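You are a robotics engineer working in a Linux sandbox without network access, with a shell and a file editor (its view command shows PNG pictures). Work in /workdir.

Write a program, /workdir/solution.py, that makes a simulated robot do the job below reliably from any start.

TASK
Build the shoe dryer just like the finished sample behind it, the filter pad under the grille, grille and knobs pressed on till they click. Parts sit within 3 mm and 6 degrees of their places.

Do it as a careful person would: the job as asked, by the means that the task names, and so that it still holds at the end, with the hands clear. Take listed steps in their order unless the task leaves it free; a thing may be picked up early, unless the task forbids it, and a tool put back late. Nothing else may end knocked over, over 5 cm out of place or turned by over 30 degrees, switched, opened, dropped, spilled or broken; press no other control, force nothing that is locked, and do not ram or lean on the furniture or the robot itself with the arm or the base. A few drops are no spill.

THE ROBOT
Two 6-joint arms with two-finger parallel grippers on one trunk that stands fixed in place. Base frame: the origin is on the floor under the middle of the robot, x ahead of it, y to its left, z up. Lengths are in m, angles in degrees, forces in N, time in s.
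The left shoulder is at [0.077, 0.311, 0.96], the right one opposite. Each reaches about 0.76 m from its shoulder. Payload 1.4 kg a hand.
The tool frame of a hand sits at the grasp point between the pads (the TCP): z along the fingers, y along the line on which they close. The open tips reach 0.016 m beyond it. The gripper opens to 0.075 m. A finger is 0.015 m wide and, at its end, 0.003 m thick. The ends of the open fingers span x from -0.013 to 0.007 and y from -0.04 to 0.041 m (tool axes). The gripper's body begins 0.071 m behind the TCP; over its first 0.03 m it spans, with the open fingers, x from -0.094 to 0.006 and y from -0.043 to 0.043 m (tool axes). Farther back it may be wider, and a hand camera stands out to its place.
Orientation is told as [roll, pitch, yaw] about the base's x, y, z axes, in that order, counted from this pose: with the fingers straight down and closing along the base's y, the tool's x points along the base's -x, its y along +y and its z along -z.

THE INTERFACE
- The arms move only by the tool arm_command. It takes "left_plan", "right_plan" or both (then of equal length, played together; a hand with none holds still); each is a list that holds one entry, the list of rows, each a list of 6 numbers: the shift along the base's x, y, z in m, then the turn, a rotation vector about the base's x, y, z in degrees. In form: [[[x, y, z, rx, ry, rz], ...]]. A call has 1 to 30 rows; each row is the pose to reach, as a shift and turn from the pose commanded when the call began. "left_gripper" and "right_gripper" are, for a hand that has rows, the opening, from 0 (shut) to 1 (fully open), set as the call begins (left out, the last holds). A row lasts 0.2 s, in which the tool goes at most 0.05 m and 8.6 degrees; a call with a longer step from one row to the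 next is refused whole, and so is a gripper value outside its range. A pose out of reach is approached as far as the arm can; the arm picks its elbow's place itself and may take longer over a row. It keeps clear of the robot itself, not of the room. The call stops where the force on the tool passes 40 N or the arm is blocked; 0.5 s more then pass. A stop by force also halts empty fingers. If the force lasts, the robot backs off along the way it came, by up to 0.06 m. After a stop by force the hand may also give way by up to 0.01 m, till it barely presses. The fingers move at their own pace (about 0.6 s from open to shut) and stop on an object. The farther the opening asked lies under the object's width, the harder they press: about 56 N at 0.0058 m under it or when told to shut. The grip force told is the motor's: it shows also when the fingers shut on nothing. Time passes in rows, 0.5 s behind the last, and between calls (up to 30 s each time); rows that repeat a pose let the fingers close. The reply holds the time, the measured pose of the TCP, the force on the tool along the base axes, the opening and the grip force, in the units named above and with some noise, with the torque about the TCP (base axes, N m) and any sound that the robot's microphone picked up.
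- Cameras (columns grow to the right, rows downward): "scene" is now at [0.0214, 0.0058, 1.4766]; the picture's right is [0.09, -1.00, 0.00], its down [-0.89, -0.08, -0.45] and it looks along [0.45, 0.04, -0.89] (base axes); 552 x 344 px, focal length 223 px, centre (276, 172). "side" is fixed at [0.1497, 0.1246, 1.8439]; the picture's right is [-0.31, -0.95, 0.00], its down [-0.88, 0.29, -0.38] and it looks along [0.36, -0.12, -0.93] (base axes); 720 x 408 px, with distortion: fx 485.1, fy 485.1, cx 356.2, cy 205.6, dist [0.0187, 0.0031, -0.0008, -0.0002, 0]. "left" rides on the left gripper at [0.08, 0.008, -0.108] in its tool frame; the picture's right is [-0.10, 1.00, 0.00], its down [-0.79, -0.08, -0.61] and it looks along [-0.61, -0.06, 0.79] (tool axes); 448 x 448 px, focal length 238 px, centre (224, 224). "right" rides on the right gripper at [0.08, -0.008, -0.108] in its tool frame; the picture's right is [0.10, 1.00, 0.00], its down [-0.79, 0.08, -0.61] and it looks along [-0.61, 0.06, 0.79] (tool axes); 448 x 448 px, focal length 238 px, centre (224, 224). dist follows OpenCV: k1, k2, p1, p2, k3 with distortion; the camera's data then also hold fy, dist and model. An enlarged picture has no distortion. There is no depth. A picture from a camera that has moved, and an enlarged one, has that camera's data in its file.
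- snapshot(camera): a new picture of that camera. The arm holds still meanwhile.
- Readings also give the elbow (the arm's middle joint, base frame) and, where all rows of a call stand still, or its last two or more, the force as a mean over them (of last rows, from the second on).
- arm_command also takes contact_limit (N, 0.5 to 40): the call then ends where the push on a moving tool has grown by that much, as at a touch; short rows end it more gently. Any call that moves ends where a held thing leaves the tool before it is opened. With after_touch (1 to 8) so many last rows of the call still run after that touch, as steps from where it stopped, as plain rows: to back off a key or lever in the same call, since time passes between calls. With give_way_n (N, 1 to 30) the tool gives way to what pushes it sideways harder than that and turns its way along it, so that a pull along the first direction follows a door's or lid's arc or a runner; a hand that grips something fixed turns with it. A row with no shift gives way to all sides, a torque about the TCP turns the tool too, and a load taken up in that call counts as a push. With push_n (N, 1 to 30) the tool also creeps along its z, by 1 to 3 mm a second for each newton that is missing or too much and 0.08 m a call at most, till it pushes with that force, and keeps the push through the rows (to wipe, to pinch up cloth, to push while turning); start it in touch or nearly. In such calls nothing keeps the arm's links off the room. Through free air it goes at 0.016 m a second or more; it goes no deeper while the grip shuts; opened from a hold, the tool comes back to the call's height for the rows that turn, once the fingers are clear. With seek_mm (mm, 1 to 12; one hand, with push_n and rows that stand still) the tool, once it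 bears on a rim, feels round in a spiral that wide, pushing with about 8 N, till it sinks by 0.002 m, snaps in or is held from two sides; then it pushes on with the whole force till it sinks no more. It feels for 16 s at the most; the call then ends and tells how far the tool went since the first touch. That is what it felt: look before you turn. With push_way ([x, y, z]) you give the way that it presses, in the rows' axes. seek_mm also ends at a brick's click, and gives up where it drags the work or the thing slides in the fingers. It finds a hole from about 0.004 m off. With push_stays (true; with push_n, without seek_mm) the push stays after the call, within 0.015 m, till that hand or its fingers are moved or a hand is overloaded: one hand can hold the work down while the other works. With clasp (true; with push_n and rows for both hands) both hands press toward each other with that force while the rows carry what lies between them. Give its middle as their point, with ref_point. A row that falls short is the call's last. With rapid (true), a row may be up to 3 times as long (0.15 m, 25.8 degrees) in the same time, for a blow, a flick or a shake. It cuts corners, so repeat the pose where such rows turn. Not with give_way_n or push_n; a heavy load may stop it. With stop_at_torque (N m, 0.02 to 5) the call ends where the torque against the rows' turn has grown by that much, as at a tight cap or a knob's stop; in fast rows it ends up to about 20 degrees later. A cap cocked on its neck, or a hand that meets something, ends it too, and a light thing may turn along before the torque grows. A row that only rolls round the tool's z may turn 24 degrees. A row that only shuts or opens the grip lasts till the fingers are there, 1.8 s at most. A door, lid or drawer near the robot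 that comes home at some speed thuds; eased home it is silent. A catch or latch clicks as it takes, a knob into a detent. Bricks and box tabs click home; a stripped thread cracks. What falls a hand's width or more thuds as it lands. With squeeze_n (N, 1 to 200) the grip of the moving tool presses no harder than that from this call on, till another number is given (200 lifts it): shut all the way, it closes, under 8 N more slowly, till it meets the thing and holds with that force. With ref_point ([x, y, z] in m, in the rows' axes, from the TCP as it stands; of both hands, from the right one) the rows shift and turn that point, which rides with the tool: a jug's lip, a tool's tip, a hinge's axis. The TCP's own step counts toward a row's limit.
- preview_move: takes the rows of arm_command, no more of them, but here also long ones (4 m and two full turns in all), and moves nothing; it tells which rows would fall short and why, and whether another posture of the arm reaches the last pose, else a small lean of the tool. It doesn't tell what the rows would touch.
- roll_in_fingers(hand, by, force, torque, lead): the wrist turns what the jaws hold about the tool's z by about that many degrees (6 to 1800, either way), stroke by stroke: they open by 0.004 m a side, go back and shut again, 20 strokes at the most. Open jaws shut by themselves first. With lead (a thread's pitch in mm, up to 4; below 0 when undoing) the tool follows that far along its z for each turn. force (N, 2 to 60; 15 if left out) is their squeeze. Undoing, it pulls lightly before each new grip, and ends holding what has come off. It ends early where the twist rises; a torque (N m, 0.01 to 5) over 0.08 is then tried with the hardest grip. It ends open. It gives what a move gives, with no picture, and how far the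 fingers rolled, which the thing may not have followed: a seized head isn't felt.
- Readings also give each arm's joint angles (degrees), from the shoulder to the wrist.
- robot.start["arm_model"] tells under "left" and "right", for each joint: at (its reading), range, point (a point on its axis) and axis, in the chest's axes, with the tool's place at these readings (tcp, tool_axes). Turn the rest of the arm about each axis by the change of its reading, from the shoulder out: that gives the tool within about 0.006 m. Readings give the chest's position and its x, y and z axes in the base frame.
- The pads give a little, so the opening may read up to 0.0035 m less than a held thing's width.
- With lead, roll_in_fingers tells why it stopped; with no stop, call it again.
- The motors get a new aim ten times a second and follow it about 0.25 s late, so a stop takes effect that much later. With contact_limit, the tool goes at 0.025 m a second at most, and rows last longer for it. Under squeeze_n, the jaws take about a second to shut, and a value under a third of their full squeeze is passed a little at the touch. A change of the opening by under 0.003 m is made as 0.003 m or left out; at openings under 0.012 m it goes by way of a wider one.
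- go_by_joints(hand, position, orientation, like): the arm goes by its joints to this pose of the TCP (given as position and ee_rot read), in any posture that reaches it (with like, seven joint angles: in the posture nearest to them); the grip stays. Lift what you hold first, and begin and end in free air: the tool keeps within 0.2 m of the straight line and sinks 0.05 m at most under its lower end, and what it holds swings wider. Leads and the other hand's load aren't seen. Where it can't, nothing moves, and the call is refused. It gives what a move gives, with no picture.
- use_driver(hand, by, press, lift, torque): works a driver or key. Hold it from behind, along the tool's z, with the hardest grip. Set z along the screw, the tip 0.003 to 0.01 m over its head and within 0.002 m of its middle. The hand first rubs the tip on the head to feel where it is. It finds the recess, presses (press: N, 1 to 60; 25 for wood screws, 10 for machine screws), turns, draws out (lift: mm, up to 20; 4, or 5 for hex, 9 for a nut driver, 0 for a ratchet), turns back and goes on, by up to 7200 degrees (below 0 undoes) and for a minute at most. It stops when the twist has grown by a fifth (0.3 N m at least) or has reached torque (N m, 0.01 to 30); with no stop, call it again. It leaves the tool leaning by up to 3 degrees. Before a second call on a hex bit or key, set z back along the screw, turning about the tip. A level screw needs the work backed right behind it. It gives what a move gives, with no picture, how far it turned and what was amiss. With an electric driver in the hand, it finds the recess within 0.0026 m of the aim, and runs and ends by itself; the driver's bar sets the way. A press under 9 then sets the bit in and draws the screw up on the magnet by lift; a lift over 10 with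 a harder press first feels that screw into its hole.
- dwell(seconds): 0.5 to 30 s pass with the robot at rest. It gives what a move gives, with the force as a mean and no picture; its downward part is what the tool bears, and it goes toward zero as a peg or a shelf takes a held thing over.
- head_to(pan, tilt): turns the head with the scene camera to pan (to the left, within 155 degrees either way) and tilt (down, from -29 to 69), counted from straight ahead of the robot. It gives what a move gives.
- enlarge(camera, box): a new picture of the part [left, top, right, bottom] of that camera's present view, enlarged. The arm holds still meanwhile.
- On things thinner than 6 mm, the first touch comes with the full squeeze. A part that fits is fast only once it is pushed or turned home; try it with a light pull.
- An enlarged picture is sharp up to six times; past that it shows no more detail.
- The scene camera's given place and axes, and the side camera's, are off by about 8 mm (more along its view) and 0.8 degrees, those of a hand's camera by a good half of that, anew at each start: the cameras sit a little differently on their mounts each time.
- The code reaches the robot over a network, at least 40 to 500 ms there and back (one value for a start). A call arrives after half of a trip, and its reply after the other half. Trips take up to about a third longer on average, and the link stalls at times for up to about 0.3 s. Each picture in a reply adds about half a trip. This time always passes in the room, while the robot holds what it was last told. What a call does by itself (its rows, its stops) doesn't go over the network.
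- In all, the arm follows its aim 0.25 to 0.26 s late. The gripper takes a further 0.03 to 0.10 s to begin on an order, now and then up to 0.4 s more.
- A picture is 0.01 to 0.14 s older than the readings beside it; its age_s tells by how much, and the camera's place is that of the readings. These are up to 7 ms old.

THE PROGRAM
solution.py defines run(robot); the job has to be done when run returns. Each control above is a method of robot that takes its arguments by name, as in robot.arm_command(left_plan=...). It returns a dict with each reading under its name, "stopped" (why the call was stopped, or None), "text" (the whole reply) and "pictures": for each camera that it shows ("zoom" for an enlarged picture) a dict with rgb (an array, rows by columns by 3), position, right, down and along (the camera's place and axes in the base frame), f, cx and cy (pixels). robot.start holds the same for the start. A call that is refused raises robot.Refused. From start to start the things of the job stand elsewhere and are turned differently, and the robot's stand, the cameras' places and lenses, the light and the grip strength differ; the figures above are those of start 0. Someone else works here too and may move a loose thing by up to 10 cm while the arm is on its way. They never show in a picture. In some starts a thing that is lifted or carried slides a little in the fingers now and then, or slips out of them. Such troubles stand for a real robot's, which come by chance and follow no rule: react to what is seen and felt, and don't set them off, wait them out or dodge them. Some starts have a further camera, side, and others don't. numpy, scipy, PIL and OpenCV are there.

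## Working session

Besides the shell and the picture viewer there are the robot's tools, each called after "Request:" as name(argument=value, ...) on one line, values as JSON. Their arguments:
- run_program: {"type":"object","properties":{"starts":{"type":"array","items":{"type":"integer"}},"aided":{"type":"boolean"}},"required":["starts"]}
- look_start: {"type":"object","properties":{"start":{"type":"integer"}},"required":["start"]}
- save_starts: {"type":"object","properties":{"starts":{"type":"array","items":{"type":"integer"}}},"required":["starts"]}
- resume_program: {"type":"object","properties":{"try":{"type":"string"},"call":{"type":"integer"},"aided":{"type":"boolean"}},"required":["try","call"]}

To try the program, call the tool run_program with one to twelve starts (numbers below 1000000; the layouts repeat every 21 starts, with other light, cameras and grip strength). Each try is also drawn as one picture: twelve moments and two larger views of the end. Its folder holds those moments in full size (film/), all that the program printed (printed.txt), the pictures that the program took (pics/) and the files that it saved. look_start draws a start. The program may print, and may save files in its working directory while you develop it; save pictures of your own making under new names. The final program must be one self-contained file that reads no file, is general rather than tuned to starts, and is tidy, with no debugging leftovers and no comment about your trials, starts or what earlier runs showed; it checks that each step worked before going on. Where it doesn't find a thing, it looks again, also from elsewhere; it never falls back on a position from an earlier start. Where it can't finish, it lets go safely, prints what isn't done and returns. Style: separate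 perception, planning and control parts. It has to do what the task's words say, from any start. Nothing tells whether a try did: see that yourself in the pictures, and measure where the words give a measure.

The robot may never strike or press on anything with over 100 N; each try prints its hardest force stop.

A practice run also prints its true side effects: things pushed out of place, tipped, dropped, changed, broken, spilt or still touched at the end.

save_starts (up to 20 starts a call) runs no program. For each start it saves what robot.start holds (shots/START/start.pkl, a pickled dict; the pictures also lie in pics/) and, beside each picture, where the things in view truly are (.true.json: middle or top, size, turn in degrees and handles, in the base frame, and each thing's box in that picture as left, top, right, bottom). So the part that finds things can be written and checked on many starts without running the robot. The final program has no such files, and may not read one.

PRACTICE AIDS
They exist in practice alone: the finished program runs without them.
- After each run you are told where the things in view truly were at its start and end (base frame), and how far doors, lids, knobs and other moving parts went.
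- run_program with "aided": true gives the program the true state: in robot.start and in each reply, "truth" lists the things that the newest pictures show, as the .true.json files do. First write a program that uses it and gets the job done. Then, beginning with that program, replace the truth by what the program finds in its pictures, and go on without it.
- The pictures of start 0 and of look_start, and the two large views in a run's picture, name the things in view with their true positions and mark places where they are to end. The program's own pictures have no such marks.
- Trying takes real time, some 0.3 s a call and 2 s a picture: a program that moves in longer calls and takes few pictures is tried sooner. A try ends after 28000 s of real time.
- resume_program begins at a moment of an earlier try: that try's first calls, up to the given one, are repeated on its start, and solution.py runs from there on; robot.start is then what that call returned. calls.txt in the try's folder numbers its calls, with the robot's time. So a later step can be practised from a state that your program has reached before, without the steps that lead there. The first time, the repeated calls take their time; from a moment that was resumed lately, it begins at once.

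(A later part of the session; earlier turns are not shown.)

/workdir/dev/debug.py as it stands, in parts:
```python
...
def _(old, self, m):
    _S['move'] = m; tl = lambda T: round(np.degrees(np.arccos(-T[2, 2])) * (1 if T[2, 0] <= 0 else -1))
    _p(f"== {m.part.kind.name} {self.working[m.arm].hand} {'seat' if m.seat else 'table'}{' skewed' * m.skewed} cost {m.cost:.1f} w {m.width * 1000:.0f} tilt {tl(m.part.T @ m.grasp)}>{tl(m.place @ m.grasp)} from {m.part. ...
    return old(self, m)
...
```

```bash
cd /workdir; cat src/e_eyes.py src/b_scene.py
```

```text
# ======================================================================================================
# Perception: the cameras and what they tell about the scene
# ======================================================================================================


class Link:
    """The robot and its latest readings."""

    def __init__(self, robot):
        self.robot, self.reply = robot, robot.start

    def call(self, control, **arguments):
        self.reply = {**self.reply, **getattr(self.robot, control)(**arguments)}
        return self.reply

    def tool(self, hand):
        turn = Rotation.from_euler("xyz", self.reply[hand + "_ee_rot"], degrees=True).as_matrix()
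        return pose(turn, self.reply[hand + "_position"]) @ TOOL_DOWN

    def joints(self, hand):
        return solve(SIDES[hand], self.tool(hand))

    def opening(self, hand):
        return self.reply[hand + "_grip_width"]


class Camera:
    """Gives views that are balanced on the white base. `correct` turns a told camera pose into the believed one."""

    def __init__(self, link, name, told, correct, colours=COLOURS):
        picture = link.robot.start["pictures"][name]
        self.link, self.name, self.told, self.correct, self.colours = link, name, told, correct, colours
        self.f, self.centre = picture["f"], np.array([picture["cx"], picture["cy"]])
        self.size, self.gains = np.array(picture["rgb"].shape[1::-1]), np.ones(3, np.float32)

    def view(self, picture):
        rgb = np.clip(picture["rgb"] * self.gains, 0, 255).astype(np.uint8)
        centre = (picture["cx"] - 0.5, picture["cy"] - 0.5)
        return View(rgb, picture["f"], centre, self.correct(camera_pose(picture)), self.colours)

    def whole(self):
        return self.view(self.link.call("snapshot", camera=self.name)["pictures"][self.name])

    def part(self, corner, span):
        corner = np.clip(corner, 0, self.size - span)
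        box = [float(v) for v in np.r_[corner, np.minimum(corner + span, self.size)]]
        return self.view(self.link.call("enlarge", camera=self.name, box=box)["pictures"]["zoom"])

    def bounds(self, points):
        pixels = project(self.correct(self.told()), self.f, self.centre, points).clip(0, self.size)
        return (pixels.min(0) + pixels.max(0)) / 2, np.ptp(pixels, axis=0)

    def close(self, shape, T, margin):
        return self.around(apply(T, shape.skin), margin)

    def around(self, points, margin):
        """An enlarged view of the points and a margin round them."""
        middle, extent = self.bounds((points[:, None] + margin * np.vstack([np.eye(3), -np.eye(3)])).reshape(-1, 3))
        span = max((extent / self.size).max(), 1 / 6) * self.size
        return self.whole() if span[0] > 0.9 * self.size[0] else self.part(middle - span / 2, span)

    def mosaic(self, points, zoom=3):
        """Enlarged views that cover the points, joined into one."""
        middle, extent = self.bounds(points)
        span = self.size / zoom
        counts = np.clip(np.ceil(extent / span - 0.05), 1, zoom).astype(int)
        first = np.round(np.clip(middle - counts * span / 2, 0, self.size - counts * span) * zoom) / zoom
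        rows = [[self.part(first + span * [i, j], span) for i in range(counts[0])] for j in range(counts[1])]
        rgb = np.vstack([np.hstack([tile.rgb for tile in row]) for row in rows])
        return View(rgb, rows[0][0].f, rows[0][0].centre, rows[0][0].T)

    def balance(self, view, base, others):
        top = view.image[(level_mask(view, base, 240, 114, 0) & ~grown(silhouette(view, others), 3)) > 0]
        top = top[(top.max(1) < 247) & (top.min(1) > 110)]
        if len(top) > 500:
            white = np.median(top, axis=0) / self.gains
            self.gains = (white.mean() / white).astype(np.float32)


class Eyes:
    """Keeps the scene up to date. The head camera's first view of the base fixes the world's frame."""

    def __init__(self, link):
        self.link, self.scene, self.first_view = link, None, None
        self.head_pose, self.head_error = camera_pose(link.robot.start["pictures"]["scene"]), np.eye(4)
        self.head = Camera(link, "scene", lambda: self.head_pose, lambda told: told @ self.head_error)
        self.models, self.cameras = {}, {}
        for hand in SIDES:
            self.add_arm(hand)

    def add_arm(self, hand):
        link = self.link
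        lens = inv(link.tool(hand)) @ camera_pose(link.robot.start["pictures"][hand])
        model = self.models[hand] = ArmModel(SIDES[hand], lens, link.reply["head pan, tilt"][0] * DEG)
        self.cameras[hand] = Camera(link, hand, lambda: link.tool(hand) @ lens,
                                    lambda told: model.camera(solve(model.side, told @ inv(lens))), HAND_COLOURS)

    def arm_things(self, hand):
        model, q = self.models[hand], self.link.joints(hand)
        return model.things(q, self.link.opening(hand)) + [(CAMERA_ARM, model.tool(q))]

    def robot_things(self):
        return [(TRUNK, np.eye(4))] + [thing for hand in SIDES for thing in self.arm_things(hand)]

    def own_fingers(self, hand, view):
        return hand_things(view.T @ inv(self.models[hand].mount), self.link.opening(hand))

    def aim_head(self, pan, tilt):
        self.link.call("head_to", pan=float(pan), tilt=float(np.clip(tilt, -29, 69)))
        self.head_pose = self.head.whole().T @ inv(self.head_error)

    def discover(self):
        """Finds the base and reads the sample. Tells whether both were seen."""
        view = self.head.whole()
        view = View(cv2.resize(view.rgb, None, fx=2, fy=2, interpolation=cv2.INTER_CUBIC), 2 * view.f, 2 * view.centre + 0.5, view.T)
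        rough = find_base(view, self.robot_things())
        if rough.score < 0.55:
            return False
        x, y, z = (rough.T @ shift(y=0.04))[:3, 3] - view.T[:3, 3]
        self.aim_head(np.arctan2(y, x) / DEG, np.arctan2(-z, np.hypot(x, y)) / DEG)
        others = self.robot_things()
        view = self.head.close(BASE, rough.T, 0.03)
        base = locate(DRYER_BASE, [rough.T], view, 0.03, spread(20, [1, 1, 3]), others)
        if base.score < 0.55:
            return False
        self.head.balance(view, base.T, others)
        level = moved(base.T, np.r_[0, 0, 0, turn_between(base.T[:3, 2], UP)])
        self.head_error = inv(self.head_pose) @ level @ inv(base.T) @ view.T
        sample = find_sample(self.head.mosaic(apply(level, cuboid(0.5, 0.25, 0, 0.1, y=0.3))), level, others)
        if sample.score < 0.5:
            return False
        seats = read_sample(self.head.close(FINISHED, sample.T, 0.005), sample.T, others)
        things = [(PLINTH, sample.T), (BASE, sample.T)] + [(seat.kind.shape, sample.T @ seat.place) for seat in seats]
        self.scene = Scene(level, things, seats)
        for model in self.models.values():
            model.face(np.arctan2(level[1, 1], level[0, 1]))
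        return True

    def survey(self):
        """Checks the base and all known parts with the head camera, and looks for the parts that are missing."""
        scene, robot = self.scene, self.robot_things()
        view = self.head.mosaic(apply(scene.base, np.vstack([WORK_AREA, cuboid(0.8, 0.36, -0.05, 0.09)])))
        self.follow_base(view, robot)
        for part in list(scene.parts):
            others = robot + scene.things([part])
            if visible_share(part.kind.shape, part.T, view, others) < 0.4:
                continue
            if part in scene.loose:
                finding = locate(part.kind, [part.T], view, 0.005, ON_A_TOP, others, best=1)
                if finding.score > 0.55:
                    part.T = finding.T if norm(difference(part.T, finding.T)[:3]) > 0.002 else part.T
                else:
                    scene.remove(part)
            elif colour_agreement(part.kind, part.T, view, others) < 0.1:
                scene.remove(part)
        self.find_seated(view, robot)
        self.search(view, robot)
        self.search_changes(view, robot)
        self.first_view = self.first_view or view

    def find_seated(self, view, robot):
        """Takes note of parts that turn out to be in their seats after a failed move."""
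        scene = self.scene
        for seat in (seat for seat in scene.seats if scene.failed(seat.kind) and not seat.kind.clicks):
            kind, goal = seat.kind, scene.base @ seat.place
            near = [part for part in scene.loose if part.kind is kind and norm(part.T[:3, 3] - goal[:3, 3]) < 0.012]
            others = robot + scene.things(near)
            if seat.ready and (near or kind in scene.missing()) and colour_agreement(kind, goal, view, others) > 0.4:
                finding = find_standing(kind, goal, [self.head.close(kind.shape, goal, 0.02)], others)
                if finding and finding.score > 0.65 and is_seated(kind, finding.T, goal):
                    seat.part = Part(kind, goal)
                    scene.parts = [part for part in scene.parts if part not in near] + [seat.part]

    def follow_base(self, view, robot):
        scene = self.scene
        others = robot + scene.things()[1:]
        base = locate(DRYER_BASE, [scene.base], view, 0.01, spread([5, 5, 0.1], [0.05, 0.05, 3]), others, best=1)
        if base.fit is None or base.fit.quality < 0.5:
            turned = scene.base @ rot(2, np.arange(-30, 31, 5) * DEG)
            wide = locate(DRYER_BASE, turned, view, 0.12, spread([9, 9, 0.1], [0.05, 0.05, 5]), robot)
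            base = wide if wide.score > max(base.score + 0.1, 0.55) else Finding(DRYER_BASE, scene.base)
        if norm(apply(base.T, BASE.points) - apply(scene.base, BASE.points)).max() > 0.002:
            for seat in scene.seats:
                if seat.part:
                    seat.part.T = base.T @ inv(scene.base) @ seat.part.T
            scene.base = base.T

    def unexplained(self, view, robot):
        """Mask of where the view shows the work area and nothing that is known to stand there."""
        scene = self.scene
        covered = silhouette(view, robot + scene.things()[1:] + scene.phantoms)
        area = level_mask(view, scene.base, *np.ptp(WORK_AREA, axis=0)[:2] / MM + [60, 100], -BASE_HEIGHT, y=45)
        return area & ~grown(covered, 2)

    def search(self, view, robot):
        scene = self.scene
        for found in find_parts(view, scene.missing(), self.unexplained(view, robot), scene.base, robot + scene.things()):
            as_laid_out = self.first_view is None and found.kind.is_upright(found.T)
            scene.parts.append(Part(found.kind, found.T, doubtful=not as_laid_out))

    def search_changes(self, view, robot):
        """Suspects a missing part where its colour has turned up since the first survey."""
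        scene, first = self.scene, self.first_view
        for kind in scene.missing() if first else ():
            onto = np.c_[np.eye(2), view.centre - first.centre]
            before = cv2.warpAffine(first.image, onto, view.size, dst=view.image.copy(), borderMode=cv2.BORDER_TRANSPARENT)
            pixel = largest_patch(view, kind.colour, self.unexplained(view, robot) & (norm(view.image - before) > 35))
            if pixel is not None:
                x, y, _ = view.on_level([pixel], scene.level + 0.02)[0]
                scene.parts.append(Part(kind, shift(x, y, scene.level) @ kind.rests[0], doubtful=True))

    def surroundings(self, camera, point, kind):
        """An enlarged view of all that may belong to a part near a point."""
        return camera.around(point[None], 1.5 * kind.shape.radius + 0.02)

    def examine(self, hand, part, above):
        """Settles how a doubtful part lies, from the head's view `above` and the hand's present one."""
        scene, point = self.scene, middle_of(part.kind.shape, part.T)
        near = self.surroundings(self.cameras[hand], point, part.kind)
        finding = identify(part.kind, point, above, near, scene.base, scene.things([part]))
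        if finding.score > 0.5:
            part.T, part.doubtful = finding.T, False
        else:
            scene.dismiss(part)

    def search_by_hand(self, hand):
        view = self.cameras[hand].whole()
        self.search(view, self.own_fingers(hand, view))

    def calibrate(self, hand):
        """Learns about an arm's errors from one view of the base, if the base is seen well. Returns the view."""
        model, scene, camera = self.models[hand], self.scene, self.cameras[hand]
        view = camera.whole()
        others = self.own_fingers(hand, view) + scene.things()[1:]
        unsure = np.sqrt(np.diag(model.doubt(model.joints_at(view.T), scene.base)))
        guesses = scene.base @ rot(2, np.array([0, -0.7, 0.7, -1.5, 1.5, -2.5, 2.5]) * unsure[5])
        base = locate(DRYER_BASE, guesses, view, min(3 * norm(unsure[:3]), 0.08), 2 * unsure.reshape(2, 3).max(1).repeat(3), others, level=False)
        if base.fit and base.fit.quality > 0.7 and base.fit.count > 60:
            model.learn(model.joints_at(view.T), scene.base, inv(view.T) @ base.T, base.fit.information)
            camera.balance(view, base.T, others)
        return view

    def find_fingertips(self, hand, views):
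        """Learns where the fingers are from views in which they stand before different backgrounds."""
        model, tips = self.models[hand], fingertips(self.link.opening(hand))
        views = [View(view.rgb, view.f, view.centre, model.mount) for view in views]
        fit = fit_shape(tips, np.eye(4), spread(4, 0.3), views, reaches=(9, 6, 4, 3, 2, 1.5))
        if fit.quality > 0.4:
            model.learn_tcp((inv(model.mount) @ fit.T)[:3, 3])

    def part_on_table(self, hand, part, reach):
        """Where a part stands, as that arm has to take it; None if it isn't seen there."""
        kind = part.kind
        view = self.cameras[hand].close(kind.shape, part.T, reach + 0.008)
        others = self.own_fingers(hand, view) + self.scene.things([part])
        turns = (0, -12, 12) if reach > 0.01 else (0,)
        guesses = [moved(part.T, np.r_[0, 0, 0, 0, 0, turn * DEG]) for turn in turns]
        sigma = spread([2.5, 2.5, 1.2], [0.6, 0.6, 4]) if kind.is_upright(part.T) else spread([2.5, 2.5, 1.5], [2, 2, 4])
        finding = locate(kind, guesses[:1] if kind.turns > 2 else guesses, view, reach, sigma, others, best=1)
        return finding.T if finding.score > 0.55 else None

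    def hold_of(self, hand, kind, hold, turns=(0,)):
        """A held part's pose in the tool's frame, given what it's believed to be; None if it isn't seen."""
        model = self.models[hand]
        tool = model.tool(self.link.joints(hand))
        view = self.cameras[hand].close(kind.shape, tool @ hold, 0.018)
        tool = view.T @ inv(model.mount)
        finding = find_held(kind, tool, hold, [view], self.own_fingers(hand, view), turns)
        return inv(tool) @ finding.T if finding else None

    def at_seat(self, hand, seat, hold=None, part=None, learn=False):
        """Measures a part near its seat with the hand's and the head's camera.

        It is either held (`hold`) or stands free (`part`). Returns its pose, the pose that it is to have and its
        hold, or None if it isn't seen.
        """
        model, scene, camera = self.models[hand], self.scene, self.cameras[hand]
        kind, goal, held = seat.kind, scene.base @ seat.place, part is None
        whole = camera.whole()
        q = model.joints_at(whole.T)
        T = model.tool(q) @ hold if held else part.T
        near, above = camera.close(kind.shape, T, 0.016), self.head.close(kind.shape, T, 0.04)
        things = scene.things([part])[1:]

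        others = self.own_fingers(hand, whole) + things + [(kind.shape, T)]
        base = fit_shape(BASE, scene.base, 2 * model.doubt(q, scene.base), [whole, near], others, reaches=(7, 5, 4, 3, 2, 1.5))
        if base.quality > 0.5:
            if learn:
                model.learn(q, scene.base, inv(whole.T) @ base.T, base.information)
            near.T = scene.base @ inv(base.T) @ near.T
        tool = near.T @ inv(model.mount)
        T = tool @ hold if held else T
        arm = self.own_fingers(hand, near) + self.arm_things(hand)[3:-1]
        base = fit_shape(BASE, scene.base, spread(0.5, 0.05), [above], arm + things + [(kind.shape, T)], reaches=(3, 2, 1.5))
        if base.quality > 0.5:
            above.T = scene.base @ inv(base.T) @ above.T

        views, others = [near, above], arm + things + [(BASE, scene.base)]
        if seat.under and seat.under.kind in DUCTS:
            duct = seat.under.part
            rest = [thing for thing in others if thing[1] is not duct.T] + [(kind.shape, T)]
            fit = fit_shape(duct.kind.shape, scene.base @ seat.under.place, spread([0.5, 0.5, 0.3], 0.7), views, rest,
                            duct.kind.colour, reaches=reaches_for(near, T, 0.002))
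            goal = fit.T @ inv(seat.under.place) @ seat.place if fit.quality > 0.4 else goal
        finding = find_held(kind, tool, hold, views, others) if held else find_standing(kind, T, views, others)
        return (finding.T, most_like(finding.T, goal @ kind.twins), inv(tool) @ finding.T) if finding else None


@dataclass(eq=False)
class Part:
    kind: Kind
    T: np.ndarray
    doubtful: bool = False   # it has to be looked at closely before it is planned with
    unseen: int = 0          # how often a hand's camera has failed to see it


@dataclass(eq=False)
class Seat:
    kind: Kind
    place: np.ndarray      # in the base's frame
    under: "Seat" = None   # the seat that has to be filled first
    part: Part = None

    @property
    def ready(self):
        return self.part is None and (self.under is None or self.under.part is not None)


def is_seated(kind, T, goal):
    return is_near(T, goal, 0.004, 6, kind.turns > 2) and T[2, 3] - goal[2, 3] < 0.0027


def is_over(base, point, margin=0.0):
    return (abs(apply(inv(base), point[None])[0, :2]) < BASE.high[:2] + margin).all()


TABLE = Shape(sharp=[cuboid(3000, 3000, -BASE_HEIGHT - 100, -BASE_HEIGHT)])
PLINTH = Shape(sharp=[cuboid(282, 156, -BASE_HEIGHT - 70, -BASE_HEIGHT)])
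FINISHED = Shape(sharp=[cuboid(250, 124, -BASE_HEIGHT, 20), cuboid(230, 50, 20, 150, y=20)])
WORK_AREA = rect(1.16, 0.48, -BASE_HEIGHT * MM)   # in the base's frame


@dataclass
class Scene:
    """What is known of the table."""
    base: np.ndarray
    sample: list = field(default_factory=list)   # (shape, pose) pairs
    seats: list = field(default_factory=list)
    parts: list = field(default_factory=list)    # all that are not in a hand
    spots: list = field(default_factory=list)    # places on the table that are known to bear a part
    phantoms: list = field(default_factory=list)   # (shape, pose) of what was taken for a part and wasn't one
    failures: list = field(default_factory=list)   # of each failed move: the kind, and the tool's poses at both ends

    @property
    def level(self):
        return self.base[2, 3] - BASE_HEIGHT * MM

    @property
    def loose(self):
        return [part for part in self.parts if all(seat.part is not part for seat in self.seats)]

    @property
    def open_seats(self):
        return [seat for seat in self.seats if seat.part is None]

    @property
    def work_points(self):
        x, y = np.mgrid[-0.5:0.51:0.025, -0.2:0.21:0.025].reshape(2, -1)
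        return apply(self.base, np.c_[x, y, np.full(len(x), -0.04)])

    def failed(self, kind):
        return sum(other is kind for other, *_ in self.failures)

    def home(self, seat, T):
        """The pose of a part in its seat that is turned most like T."""
        return most_like(T, self.base @ seat.place @ seat.kind.twins)

    def sunk(self, part):
        """How far a part reaches into the base."""
        lowest = min(apply(part.T, part.kind.shape.points), key=lambda point: point[2])
        return max(self.base[2, 3] - lowest[2], 0) * is_over(self.base, lowest)

    def remove(self, part):
        self.parts.remove(part)
        for seat in self.seats:
            if seat.part is part:
                seat.part = None

    def dismiss(self, part):
        """Takes note that there is no such part."""
        self.remove(part)
        self.phantoms.append((part.kind.shape, part.T))

    def missing(self):
        """The kinds of the parts that are needed and whose whereabouts aren't known."""
        return list((Counter(seat.kind for seat in self.seats) - Counter(part.kind for part in self.parts)).elements())

    def things(self, without=()):
        parts = [(part.kind.shape, part.T) for part in self.parts if part not in without]
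        return [(BASE, self.base), *parts, *self.sample]
```

```bash
cd /workdir; cat src/g_planning.py
```

```text
# ======================================================================================================
# Planning
# ======================================================================================================

PICK_GAP, RELEASE_GAP = 0.010, 0.004   # between each open finger and the part
LIFT = 0.03                            # height over the rim or the table from which a part is lowered
TIGHT, ROOMY = 0.005, 0.016            # clearances that are just enough, and comfortable
MOVE_COST = 1.0
MOST_MOVES, MOST_FAILURES = 70, 10   # in all, and for each kind of part


class Obstacles:
    """Boxes round (shape, pose, trust) triples. A well known thing may be approached closer by its trust."""

    def __init__(self, things):
        self.boxes = [(T @ shift(*(solid.min(0) + solid.max(0)) / 2), np.ptp(solid, axis=0) / 2, trust)
                      for shape, T, trust in things for solid in shape.solids]

    @classmethod
    def of(cls, scene, without=(), more=(), seated=()):
        loose = scene.loose
        parts = [(part.kind.shape, part.T, 0 if part in loose else 0.003) for part in scene.parts if part not in without]
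        rough = [(shape, T, -0.01) for shape, T in [*scene.sample, (TRUNK, np.eye(4)), *more]]
        parts += [(shape, T, 0.003) for shape, T in seated]
        return cls([(TABLE, scene.base, 0.004), (BASE, scene.base, 0.004), *parts, *rough])

    def gaps(self, spheres, far=0.06):
        """Clearance from each box (columns) of each set of spheres (rows), up to `far`."""
        middles = spheres[..., :3].mean(1)
        extents = (norm(spheres[..., :3] - middles[:, None]) + spheres[..., 3]).max(1)
        gaps = np.full((len(spheres), len(self.boxes)), far)
        for k, (T, half, trust) in enumerate(self.boxes):
            into = inv(T)
            near = np.flatnonzero(norm(np.maximum(abs(apply(into, middles)) - half, 0)) < extents + far)
            beyond = abs(apply(into, spheres[near, :, :3].reshape(-1, 3))) - half
            distance = norm(np.maximum(beyond, 0)) + np.minimum(beyond.max(1), 0)
            gaps[near, k] = np.minimum((distance.reshape(spheres[near].shape[:2]) - spheres[near, :, 3]).min(1) + trust, far)
        return gaps


def opening_for(width, gap):
    return np.minimum(width + 2 * gap, FULL_OPENING)


def approach_of(tool):
    """The direction in which the tool comes to a part: halfway between downward and along the fingers."""
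    return unit(tool[..., :3, 2] - UP)


def backed_off(kind, T, tool):
    """The tool, withdrawn from a part at T until the fingers are well clear of it."""
    way = -approach_of(tool)
    corners = apply(T, kind.shape.corners) - (tool @ shift(z=PINCH))[..., None, :3, 3]
    length = (corners * way[..., None, :]).sum(-1).max(-1) + 0.03
    out = tool.copy()
    out[..., :3, 3] += way * length[..., None]
    return out


def grasp_costs(kind, places, models, obstacles, grasps, seating=False, useful=True):
    """How awkward it is for each arm to take or leave a part with each grasp: an array (place, arm, grasp)."""
    grasps, widths, own = grasps
    costs = np.full((len(places), len(models), len(grasps)), np.inf)
    hands = hand_spheres(opening_for(widths, RELEASE_GAP if seating else PICK_GAP))
    palms = Obstacles([(kind.shape, np.eye(4), 0.003)]).gaps(carried(grasps, hand_spheres(widths + 0.03)), ROOMY)

    # First what depends on the part's stance alone: the fingers point downward and stay above its foot.
    stances, stance = np.unique(places[:, 2, :3].round(4), axis=0, return_inverse=True)
    spheres, ups = carried(grasps, hands), np.einsum("si,gij->sgj", stances, grasps[:, :3, :3])
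    feet = (stances @ kind.shape.points.T).min(1, keepdims=True)
    above = np.array([(spheres[..., :3] @ up - spheres[..., 3]).min(1) for up in stances]) > feet - 0.012
    handy = above & (ups[..., 2] < -np.cos(76 * DEG)) & (abs(ups[..., 1]) < 0.6) & (palms.min(1) > TIGHT) & useful
    p, g = np.nonzero(handy[stance.ravel()])
    tools = (shift(z=kind.drop * seating) @ places)[p] @ grasps[g]
    keep = np.max([model.slack(model.joints(tools)) for model in models], axis=0) > DEG
    p, g, tools = p[keep], g[keep], tools[keep]

    gaps = obstacles.gaps(carried(tools, hands[g]), ROOMY)
    keep = gaps.min(1) > TIGHT
    p, g, tools, gaps = p[keep], g[keep], tools[keep], gaps[keep]
    lift = LIFT + (kind.entry - kind.drop) * seating
    press = 0.05 if kind.clicks and seating else 0.005
    keys = np.stack([tools, shift(z=lift) @ tools, backed_off(kind, places[p], tools), shift(z=-press) @ tools])
    slack = np.array([model.slack(model.joints(keys)).min(0) for model in models])
    for T in (keys[1], keys[2], (keys[0] + keys[2]) / 2):
        gaps = np.minimum(gaps, obstacles.gaps(carried(T, hands[g]), ROOMY))
    gaps = np.c_[gaps, palms[g]]
    crowding = ((1 - gaps / ROOMY) ** 2).sum(1) * 1.5
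    tilt = np.arccos(-keys[0, :, 2, 2].clip(-1, 1))
    cost = crowding + (0.5 if seating else 0.2) * (tilt / (55 * DEG)) ** 3 + own[g] / 2
    for k, model in enumerate(models):
        fits = np.flatnonzero((slack[k] > DEG) & (gaps.min(1) > TIGHT))
        fits = fits[obstacles.gaps(model.link_spheres(model.joints(keys[0, fits])), ROOMY).min(1) > 2 * TIGHT]
        costs[p[fits], k, g[fits]] = cost[fits] + np.maximum(1 - slack[k, fits] / (22 * DEG), 0) ** 2
    return costs


def table_spots(scene):
    """Places on the table among those of the loose parts, since nothing else is known of the table's extent."""
    feet = apply(inv(scene.base), np.array([middle_of(part.kind.shape, part.T) for part in scene.parts]))
    hull = ConvexHull(np.vstack([feet[:, :2], rect(0.5, 0.3, 0)[:, :2]])).equations
    grid = np.mgrid[-0.6:0.6:0.02, -0.3:0.3:0.02].reshape(2, -1).T
    behind = (grid[:, 1] > -0.02) & (abs(grid[:, 0]) < 0.2 + grid[:, 1])
    grid = grid[((grid @ hull[:, :2].T + hull[:, 2]).max(1) < 0.005) & ~behind]
    return apply(scene.base, np.c_[grid, np.full(len(grid), -BASE_HEIGHT * MM)])


def stages(scene, part, stances, avoid, most, turns):
    """Poses at free spots of the table where a part can be left for the time being."""
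    spots = scene.spots if avoid is None else scene.spots[norm((scene.spots - avoid)[:, :2]) > 0.17]
    heights = np.array([shift(z=z) for z in (0.02, 0.07, 0.12)])
    room = Obstacles.of(scene, [part]).gaps(carried(heights, np.c_[spots, np.zeros(len(spots))]).swapaxes(0, 1), 0.12)
    room = room[:, 1:].min(1) - norm(part.kind.shape.high - part.kind.shape.middle) * 0.7
    chosen = []
    while len(chosen) < most and room.max(initial=0) > 0.025:
        chosen.append(spots[room.argmax()])
        room[norm(spots - chosen[-1]) < 0.07] = 0
    poses = [shift(*spot) @ turn @ stance for spot in chosen for turn in rot(2, turns * DEG) for stance in stances]
    return np.reshape(poses, (-1, 4, 4))


def halts_for(scene, part, avoid):
    """Stages for a part on its way. One that has fallen may need some at which it is only half set up."""
    kind = part.kind
    if kind.is_upright(part.T):
        return stages(scene, part, kind.rests[:1], avoid, 16, np.arange(0, 360 / kind.turns, 15))
    now = kind.uprightness(part.T)
    rests = [rest for rest in kind.rests if kind.uprightness(rest) > now + 0.3 or rest is kind.rests[0]]
    return stages(scene, part, [*rests, kind.rest_like(part.T)], avoid, 6, np.arange(0, 360, 24))


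@dataclass
class Move:
    """One arm takes a part and leaves it at `place`, which is in its seat or, without one, on the table."""
    cost: float
    part: Part = None
    arm: int = 0
    grasp: np.ndarray = None
    width: float = 0.0
    place: np.ndarray = None
    seat: Seat = None
    skewed: bool = False


def reluctance(scene, kind, tools):
    """Extra cost of tool poses like those of moves that have failed."""
    cost = np.zeros(tools.shape[:-2])
    for failed in (T for other, *ends in scene.failures if other is kind for T in ends):
        alike = np.einsum("...ij,ij", tools[..., :3, :3], failed[:3, :3]) > 1 + 2 * np.cos(18 * DEG)
        cost += 0.5 * alike * (norm(tools[..., :3, 3] - failed[:3, 3]) < 0.015)
    return cost


def first_move(scene, models, part, seat, ignoring=(), avoid=None, skewed=False):
    """The first move of the cheapest series that takes a part to a seat or, without one, to a free spot."""
    kind, obstacles = part.kind, Obstacles.of(scene, [part, *ignoring])
    grasps = kind.skewed_grasps if skewed else kind.grasps
    start = grasp_costs(kind, part.T[None], models, obstacles, grasps)[0] + MOVE_COST
    start += reluctance(scene, kind, part.T @ grasps[0])
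    places, to_go = np.empty((0, 4, 4)), np.empty((0,) + start.shape)
    if seat:
        places = scene.base @ seat.place @ kind.twins
        to_go = grasp_costs(kind, places, models, obstacles, grasps, seating=True)
        to_go += reluctance(scene, kind, places[:, None] @ grasps[0])[:, None]
    if not np.isfinite(start).any() or (seat and not np.isfinite(to_go).any()):
        return Move(np.inf)
    seated = len(places)
    if not seat or (start + to_go).min() > start.min() + to_go.min() + MOVE_COST:
        halts, useful = halts_for(scene, part, avoid), np.isfinite(np.r_[start[None], to_go]).any((0, 1))
        if not kind.is_upright(part.T):
            useful = np.arange(len(useful)) % 2 == 0
        onward = halting = grasp_costs(kind, halts, models, obstacles, grasps, useful=useful)
        if seat:
            onward = np.full_like(halting, np.inf)
            for _ in range(3):
                held = np.concatenate([to_go, onward]).min(0)
                onward = halting + MOVE_COST + (halting + held).min((1, 2), keepdims=True)
        places, to_go = np.concatenate([places, halts]), np.concatenate([to_go, onward])
    total = start + to_go
    if not np.isfinite(total).any():
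        return Move(np.inf)
    p, arm, g = np.unravel_index(total.argmin(), total.shape)
    return Move(total.min(), part, arm, grasps[0][g], grasps[1][g], places[p], seat if p < seated else None, skewed)


def clearing_move(scene, models, part, seat=None, depth=2):
    """A move that takes something out of the way of a part's move."""
    for spot in [part.T[:3, 3]] + ([(scene.base @ seat.place)[:3, 3]] if seat else []):
        near = sorted((other for other in scene.loose if other is not part and norm(other.T[:3, 3] - spot) < 0.22),
                      key=lambda other: norm(other.T[:3, 3] - spot))
        if not (near and first_move(scene, models, part, seat, ignoring=near).part):
            continue
        for other in near:
            if first_move(scene, models, part, seat, ignoring=[o for o in near if o is not other]).part:
                near = [o for o in near if o is not other]
        for other in near:
            move = first_move(scene, models, other, None, avoid=spot)
            if not move.part and depth > 1:
                move = clearing_move(scene, models, other, depth=depth - 1)
            if move.part:
                return move
    return Move(np.inf)


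def rescue_move(scene, models, move):
    """A move that fetches a part which the given move would wall in."""
    now = Obstacles.of(scene, scene.loose)
    then = Obstacles.of(scene, scene.loose, seated=[(move.part.kind.shape, move.place)])
    for part in scene.loose:
        if part is not move.part and norm(part.T[:3, 3] - move.place[:3, 3]) < 0.3:
            before, after = (grasp_costs(part.kind, part.T[None], models, obstacles, part.kind.grasps).min()
                             for obstacles in (now, then))
            if after > before + 0.6:
                rescue = first_move(scene, models, part, None)
                rescue = rescue if rescue.part else clearing_move(scene, models, part)
                if rescue.part:
                    return rescue
    return Move(np.inf)


def next_move(scene, models):
    """The next move: seats are filled in their order, as far as the parts are known and can be got at."""
    for seat in scene.seats:
        parts = [part for part in scene.loose if part.kind is seat.kind and seat.ready]
        parts = parts if scene.failed(seat.kind) < MOST_FAILURES else []
        moves = (first_move(scene, models, part, seat) for part in parts)
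        move = min(moves, key=lambda move: move.cost, default=Move(np.inf))
        for part in parts:
            move = move if move.part else clearing_move(scene, models, part, seat)
            if not move.part and not first_move(scene, models, part, None).part:
                move = first_move(scene, models, part, None, skewed=True)
        if move.seat:
            rescue = rescue_move(scene, models, move)
            return rescue if rescue.part else move
        if move.part:
            return move
    return None


def parked(model, outward=75, lean=-5):
    """Joint angles of an arm that is folded up and swung aside."""
    return np.array([np.clip(model.ahead / DEG + model.side * outward, -140, 140), lean, -5 - lean, 80, 0, 0]) * DEG


def hidden_by_arm(model, q, points, eye):
    things = model.things(q, FULL_OPENING)
    return np.any([hidden(apply(inv(T), points), (inv(T) @ eye)[:3, 3], shape) for shape, T in things], axis=0)


def out_of_sight(model, points, eye, swings=(75, 95)):
    """The parked pose in which an arm hides the fewest of the points from the eye."""
    poses = [parked(model, outward, lean) for lean in (-5, 15, 30) for outward in swings]
    return min(poses, key=lambda q: hidden_by_arm(model, q, points, eye).sum())


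def viewpoints(model, target, obstacles, most):
    """Joint angles, as varied as can be, from which the hand's camera sees a point from a safe distance."""
    x, y = target[:2] - shoulder_of(model.side)[:2, 3]
    for distances in ((0.24, 0.3), (0.38, 0.46)):
        cameras = [shift(*target) @ rot(2, np.arctan2(y, x) + around * DEG) @ rot(1, np.pi - slant * DEG) @ shift(z=-distance)
                   @ rot(2, (90 + roll) * DEG) @ rot(0, -12 * DEG)
                   for around in range(-60, 61, 20) for slant in (25, 40, 55) for distance in distances for roll in (-35, 0, 35)]
        q = model.joints_at(np.array(cameras))
        q = q[model.slack(q) > 12 * DEG]
        spheres = np.concatenate([carried(model.tool(q), hand_spheres(FULL_OPENING)), model.link_spheres(q)], -2)
        q = q[obstacles.gaps(spheres).min(1) > 0.05]
        if len(q) >= most:
            break
    chosen = [q[norm(q - q.mean(0)).argmin()]] if len(q) else []
    while 0 < len(chosen) < min(most, len(q)):
        chosen.append(q[norm(q[:, None] - chosen).min(1).argmax()])
    return chosen


def levelled(kind, T, level):
    """The nearest pose to T in which a part rests on a level top."""
    T = moved(T, np.r_[0, 0, 0, turn_between(T[:3, :3] @ kind.rest_like(T)[2, :3], UP)])
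    return shift(z=level - kind.shape.lowest(T)) @ T


def squared(hold, grasp, skewed):
    """A part's pose in the tool's frame once the closing fingers have centred it and turned it square to them."""
    if skewed:
        return hold
    pinch = hold @ grasp @ shift(z=PINCH)
    centred = moved(pinch, np.r_[0, -pinch[1, 3], 0, turn_between(pinch[:3, 1], (0, 1, 0))])
    return centred @ inv(pinch) @ hold


def placing_costs(scene, model, kind, hold, width, places, seating=False):
    """How awkward each place is for a part that is held in this way."""
    grasp = (inv(hold)[None], np.array([width]), np.zeros(1))
    return grasp_costs(kind, places, [model], Obstacles.of(scene), grasp, seating).ravel()


def resting_place(scene, model, kind, hold, width, tool):
    """The easiest place on the table to leave a held part: at rest if possible, else just above it in any way."""
    tilts = TOOL_DOWN @ rot(1, np.arange(-40, 61, 20) * DEG) @ hold
    for stances in (kind.rests, kind.stances(tilts[:, 2, :3], 0)):
        for lift in (0, 0.006, 0.012):
            places = shift(z=lift) @ stages(scene, Part(kind, tool @ hold), stances, None, 16, np.arange(0, 360, 15))
            costs = placing_costs(scene, model, kind, hold, width, places)
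            costs += norm(places[:, :3, 3] - tool[:3, 3]) + 2 * np.array([not kind.is_upright(T) for T in places])
            if np.isfinite(costs).any():
                return places[costs.argmin()]
    return None


def lookouts(things, models, point, eye, obstacles):
    """(arm's number, joint angles) for looking at a point, best first: unhindered, and across the eye's view."""
    def merit(option):
        camera = models[option[0]].camera(option[1])[:3, 3]
        spots = point + 0.015 * directions(20)
        covered = [hidden(apply(inv(T), spots), apply(inv(T), camera[None])[0], shape) for shape, T in things]
        across_view = norm(np.cross(unit(camera - point), unit(eye - point)))
        return min(across_view, 0.6) - 2 * np.any(covered, axis=0).mean() - 2 * norm(camera - point)

    options = [(k, q) for k, model in enumerate(models) for q in viewpoints(model, point, obstacles[k], 8)]
    return sorted(options, key=merit, reverse=True)


def laden(kind, hold, opening):
    """Spheres of a hand with a part in it."""
    skin = apply(hold, kind.shape.skin)
    return np.vstack([hand_spheres(opening), np.c_[skin, np.zeros(len(skin))]])


def way_length(model, a, b):
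    tools = model.tool(np.linspace(a, b, 5))
    return norm(np.diff(tools[..., :3, 3], axis=0)).sum(0) + 0.1 * abs(a - b).max(-1)


def route(model, start, goal, body, obstacles, margins=(0.03, 0.018, 0.009, 0.002)):
    """Joint angles to pass through from start to goal. `body` is spheres in the tool's frame."""
    ends = np.array([start, goal])
    raised = [shift(z=up) @ model.tool(ends) @ shift(z=-back) for up in (0, 0.04, 0.09, 0.16) for back in (0, 0.05, 0.11)]
    folded = [[q[0], lean * DEG, elbow * DEG, 50 * DEG, q[4] * keep, q[5] * keep]
              for q in ends for lean, elbow in ((0, 0), (25, -35)) for keep in (0, 1)]
    vias = np.vstack([model.joints(np.concatenate(raised[1:])), folded])
    nodes = np.vstack([ends, vias[model.slack(vias) > 0]])

    def clearance(q):
        spheres = np.concatenate([carried(model.tool(q), body), model.link_spheres(q)], -2)
        return obstacles.gaps(spheres).min(1)

    at_ends, tips = clearance(ends), model.tool(ends)[:, :3, 3]
    if at_ends[1] < -0.002:
        return None
    lengths = way_length(model, *np.broadcast_arrays(nodes[:, None], nodes[None]))
    for margin in margins:
        weights, checked = lengths + 0.02, set()
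        while True:
            _, before = dijkstra(weights, indices=0, return_predecessors=True)
            if before[1] < 0:
                break
            path = [1]
            while path[0] != 0:
                path.insert(0, before[path[0]])
            for a, b in set(zip(path, path[1:])) - checked:
                q = np.linspace(nodes[a], nodes[b], int(lengths[a, b] / 0.008) + 2)
                away = norm(model.tool(q)[:, None, :3, 3] - tips)
                if (clearance(q) < np.minimum(margin, (at_ends - 0.001 + 8 * margin * away).min(1))).any():
                    weights[a, b] = np.inf
                    break
                checked.add((a, b))
            else:
                return nodes[path]
    return None
```

```bash
cd /workdir; sed -i 's/np.arccos(-T\[2, 2\])/np.arccos(np.clip(-T[2, 2], -1, 1))/' dev/debug.py; for s in 14 ; do grep -E '>>|!!|DROP|identify|suspect|==' runs/021_start$s/log.txt | cut -c1-200; done
```

```text
[43] == filter pad right seat cost 2.1 w 60 tilt 45>45 from [475.7 -171. 728.7] to [589.8 73.8 758.7] t=115 real=140
[128] == filter grille left seat cost 3.6 w 72 tilt 35>35 from [463.4 66.1 728.7] to [589.8 73.8 778.7] t=222 real=255
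[156] !! ['heard: snap'] None
[165] == heat knob left seat cost 2.2 w 28 tilt 50>50 from [517.3 352.8 728.7] to [591.4 -44.1 779.7] t=281 real=311
[204] !! ['heard: snap'] None
[213] == timer knob right seat cost 1.7 w 28 tilt 30>30 from [541. -395.9 728.7] to [615.5 -102.5 779.7] t=351 real=402
[236] !! ['heard: snap'] None
[247] == cedar block right seat cost 2.0 w 16 tilt 35>35 from [551.5 -323.3 728.7] to [604.8 -5.1 758.7] t=398 real=457
[348] == short duct right seat cost 2.3 w 32 tilt 45>45 from [473.1 -24.5 728.7] to [669.7 -29.2 758.7] t=525 real=594
[407] == short duct left table skewed cost 3.4 w 37 tilt 64>64 from [756.6 178.1 728.7] to [678.6 305. 728.7] t=602 real=703
[434] == long duct right table cost 1.0 w 32 tilt 15>15 from [497.8 -92.2 728.7] to [485. -197.5 728.7] t=652 real=756
[455] == short duct left table cost 2.6 w 32 tilt 45>45 from [686.5 304. 728.7] to [463. -37.8 728.7] t=689 real=796
[476] == short duct right seat cost 1.4 w 32 tilt 45>45 from [466.1 -37.1 728.7] to [676.5 -90.8 758.7] t=729 real=841
[507] == mitten nozzle right seat cost 1.7 w 42 tilt 50>50 from [698.9 -229.9 728.7] to [669.7 -29.2 838.7] t=771 real=898
[559] == mitten nozzle left table cost 2.7 w 22 tilt 20>20 from [575.1 404.4 728.7] to [461.9 42.2 728.7] t=842 real=985
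[581] == mitten nozzle right seat cost 1.7 w 42 tilt 45>45 from [464.3 40.7 728.7] to [676.5 -90.8 838.7] t=883 real=1031
[629] == long duct left seat cost 1.7 w 32 tilt 55>55 from [533.7 282.1 728.7] to [656.1 94.1 758.7] t=948 real=1112
[703] == long duct right seat cost 2.0 w 32 tilt 55>55 from [481.9 -193.4 728.7] to [662.9 32.5 758.7] t=1034 real=1246
[909] >> Setback: the long duct doesn't go home.
[923] == long duct right seat cost 2.2 w 32 tilt 60>60 from [461.5 39.8 728.7] to [662.9 32.5 758.7] t=1340 real=1797
[988] >> Setback: the long duct has shifted too far in the fingers.
[1003] == long duct right seat cost 2.6 w 32 tilt -15>75 from [521.7 9.8 740.7] to [662.9 32.5 758.7] t=1451 real=1940
[1046] >> Setback: the long duct has shifted too far in the fingers.
[1064] identify long duct 0.93 at [462.6 44.2 741.1] tilt 90 e[-0.3 -0. 0.4] t90 1s
[1065] == long duct right seat cost 2.7 w 32 tilt -35>55 from [520.4 10.3 740.7] to [662.9 32.5 758.7] t=1559 real=2066
[1146] == shoe nozzle left seat cost 2.1 w 34 tilt 55>55 from [564.5 162.3 728.7] to [656.1 94.1 878.7] t=1672 real=2209
[1183] == shoe nozzle right seat cost 3.4 w 34 tilt 60>60 from [797. -207.1 728.7] to [662.9 32.5 878.7] t=1723 real=2268
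[1211] >> Setback: the fingers don't get round the shoe nozzle.
[1218] == shoe nozzle right table skewed cost 3.7 w 54 tilt 57>58 from [796.6 -207.5 728.] to [490. 205.2 728.7] t=1785 real=2310
[1242] == shoe nozzle right seat cost 3.0 w 34 tilt 55>55 from [495.1 201.6 728.7] to [662.9 32.5 878.7] t=1835 real=2363
[1296] >> end t=1912 real=2454 cpu=121 352MB
[1296] >> The shoe dryer is built.
```

```bash
cd /workdir; for s in 3 7 11; do echo "--- $s"; grep -E '>>|DROP|identify|suspect' runs/021_start$s/log.txt | cut -c1-200; grep -c '==' runs/021_start$s/log.txt; done
```

```text
--- 3
[570] >> end t=1210 real=1400 cpu=102 392MB
[570] >> The shoe dryer is built.
15
--- 7
[419] >> Setback: the cedar block can't be lined up with its seat.
[813] >> Setback: the shoe nozzle isn't where it was.
[825] identify shoe nozzle 0.95 at [424.8 60.5 753.9] tilt 0 e[-2.6 0.3 1.9] t0 3s
[860] >> end t=1284 real=1555 cpu=98 434MB
[860] >> The shoe dryer is built.
19
--- 11
[731] >> end t=1252 real=1483 cpu=82 440MB
[731] >> The shoe dryer is built.
18
```

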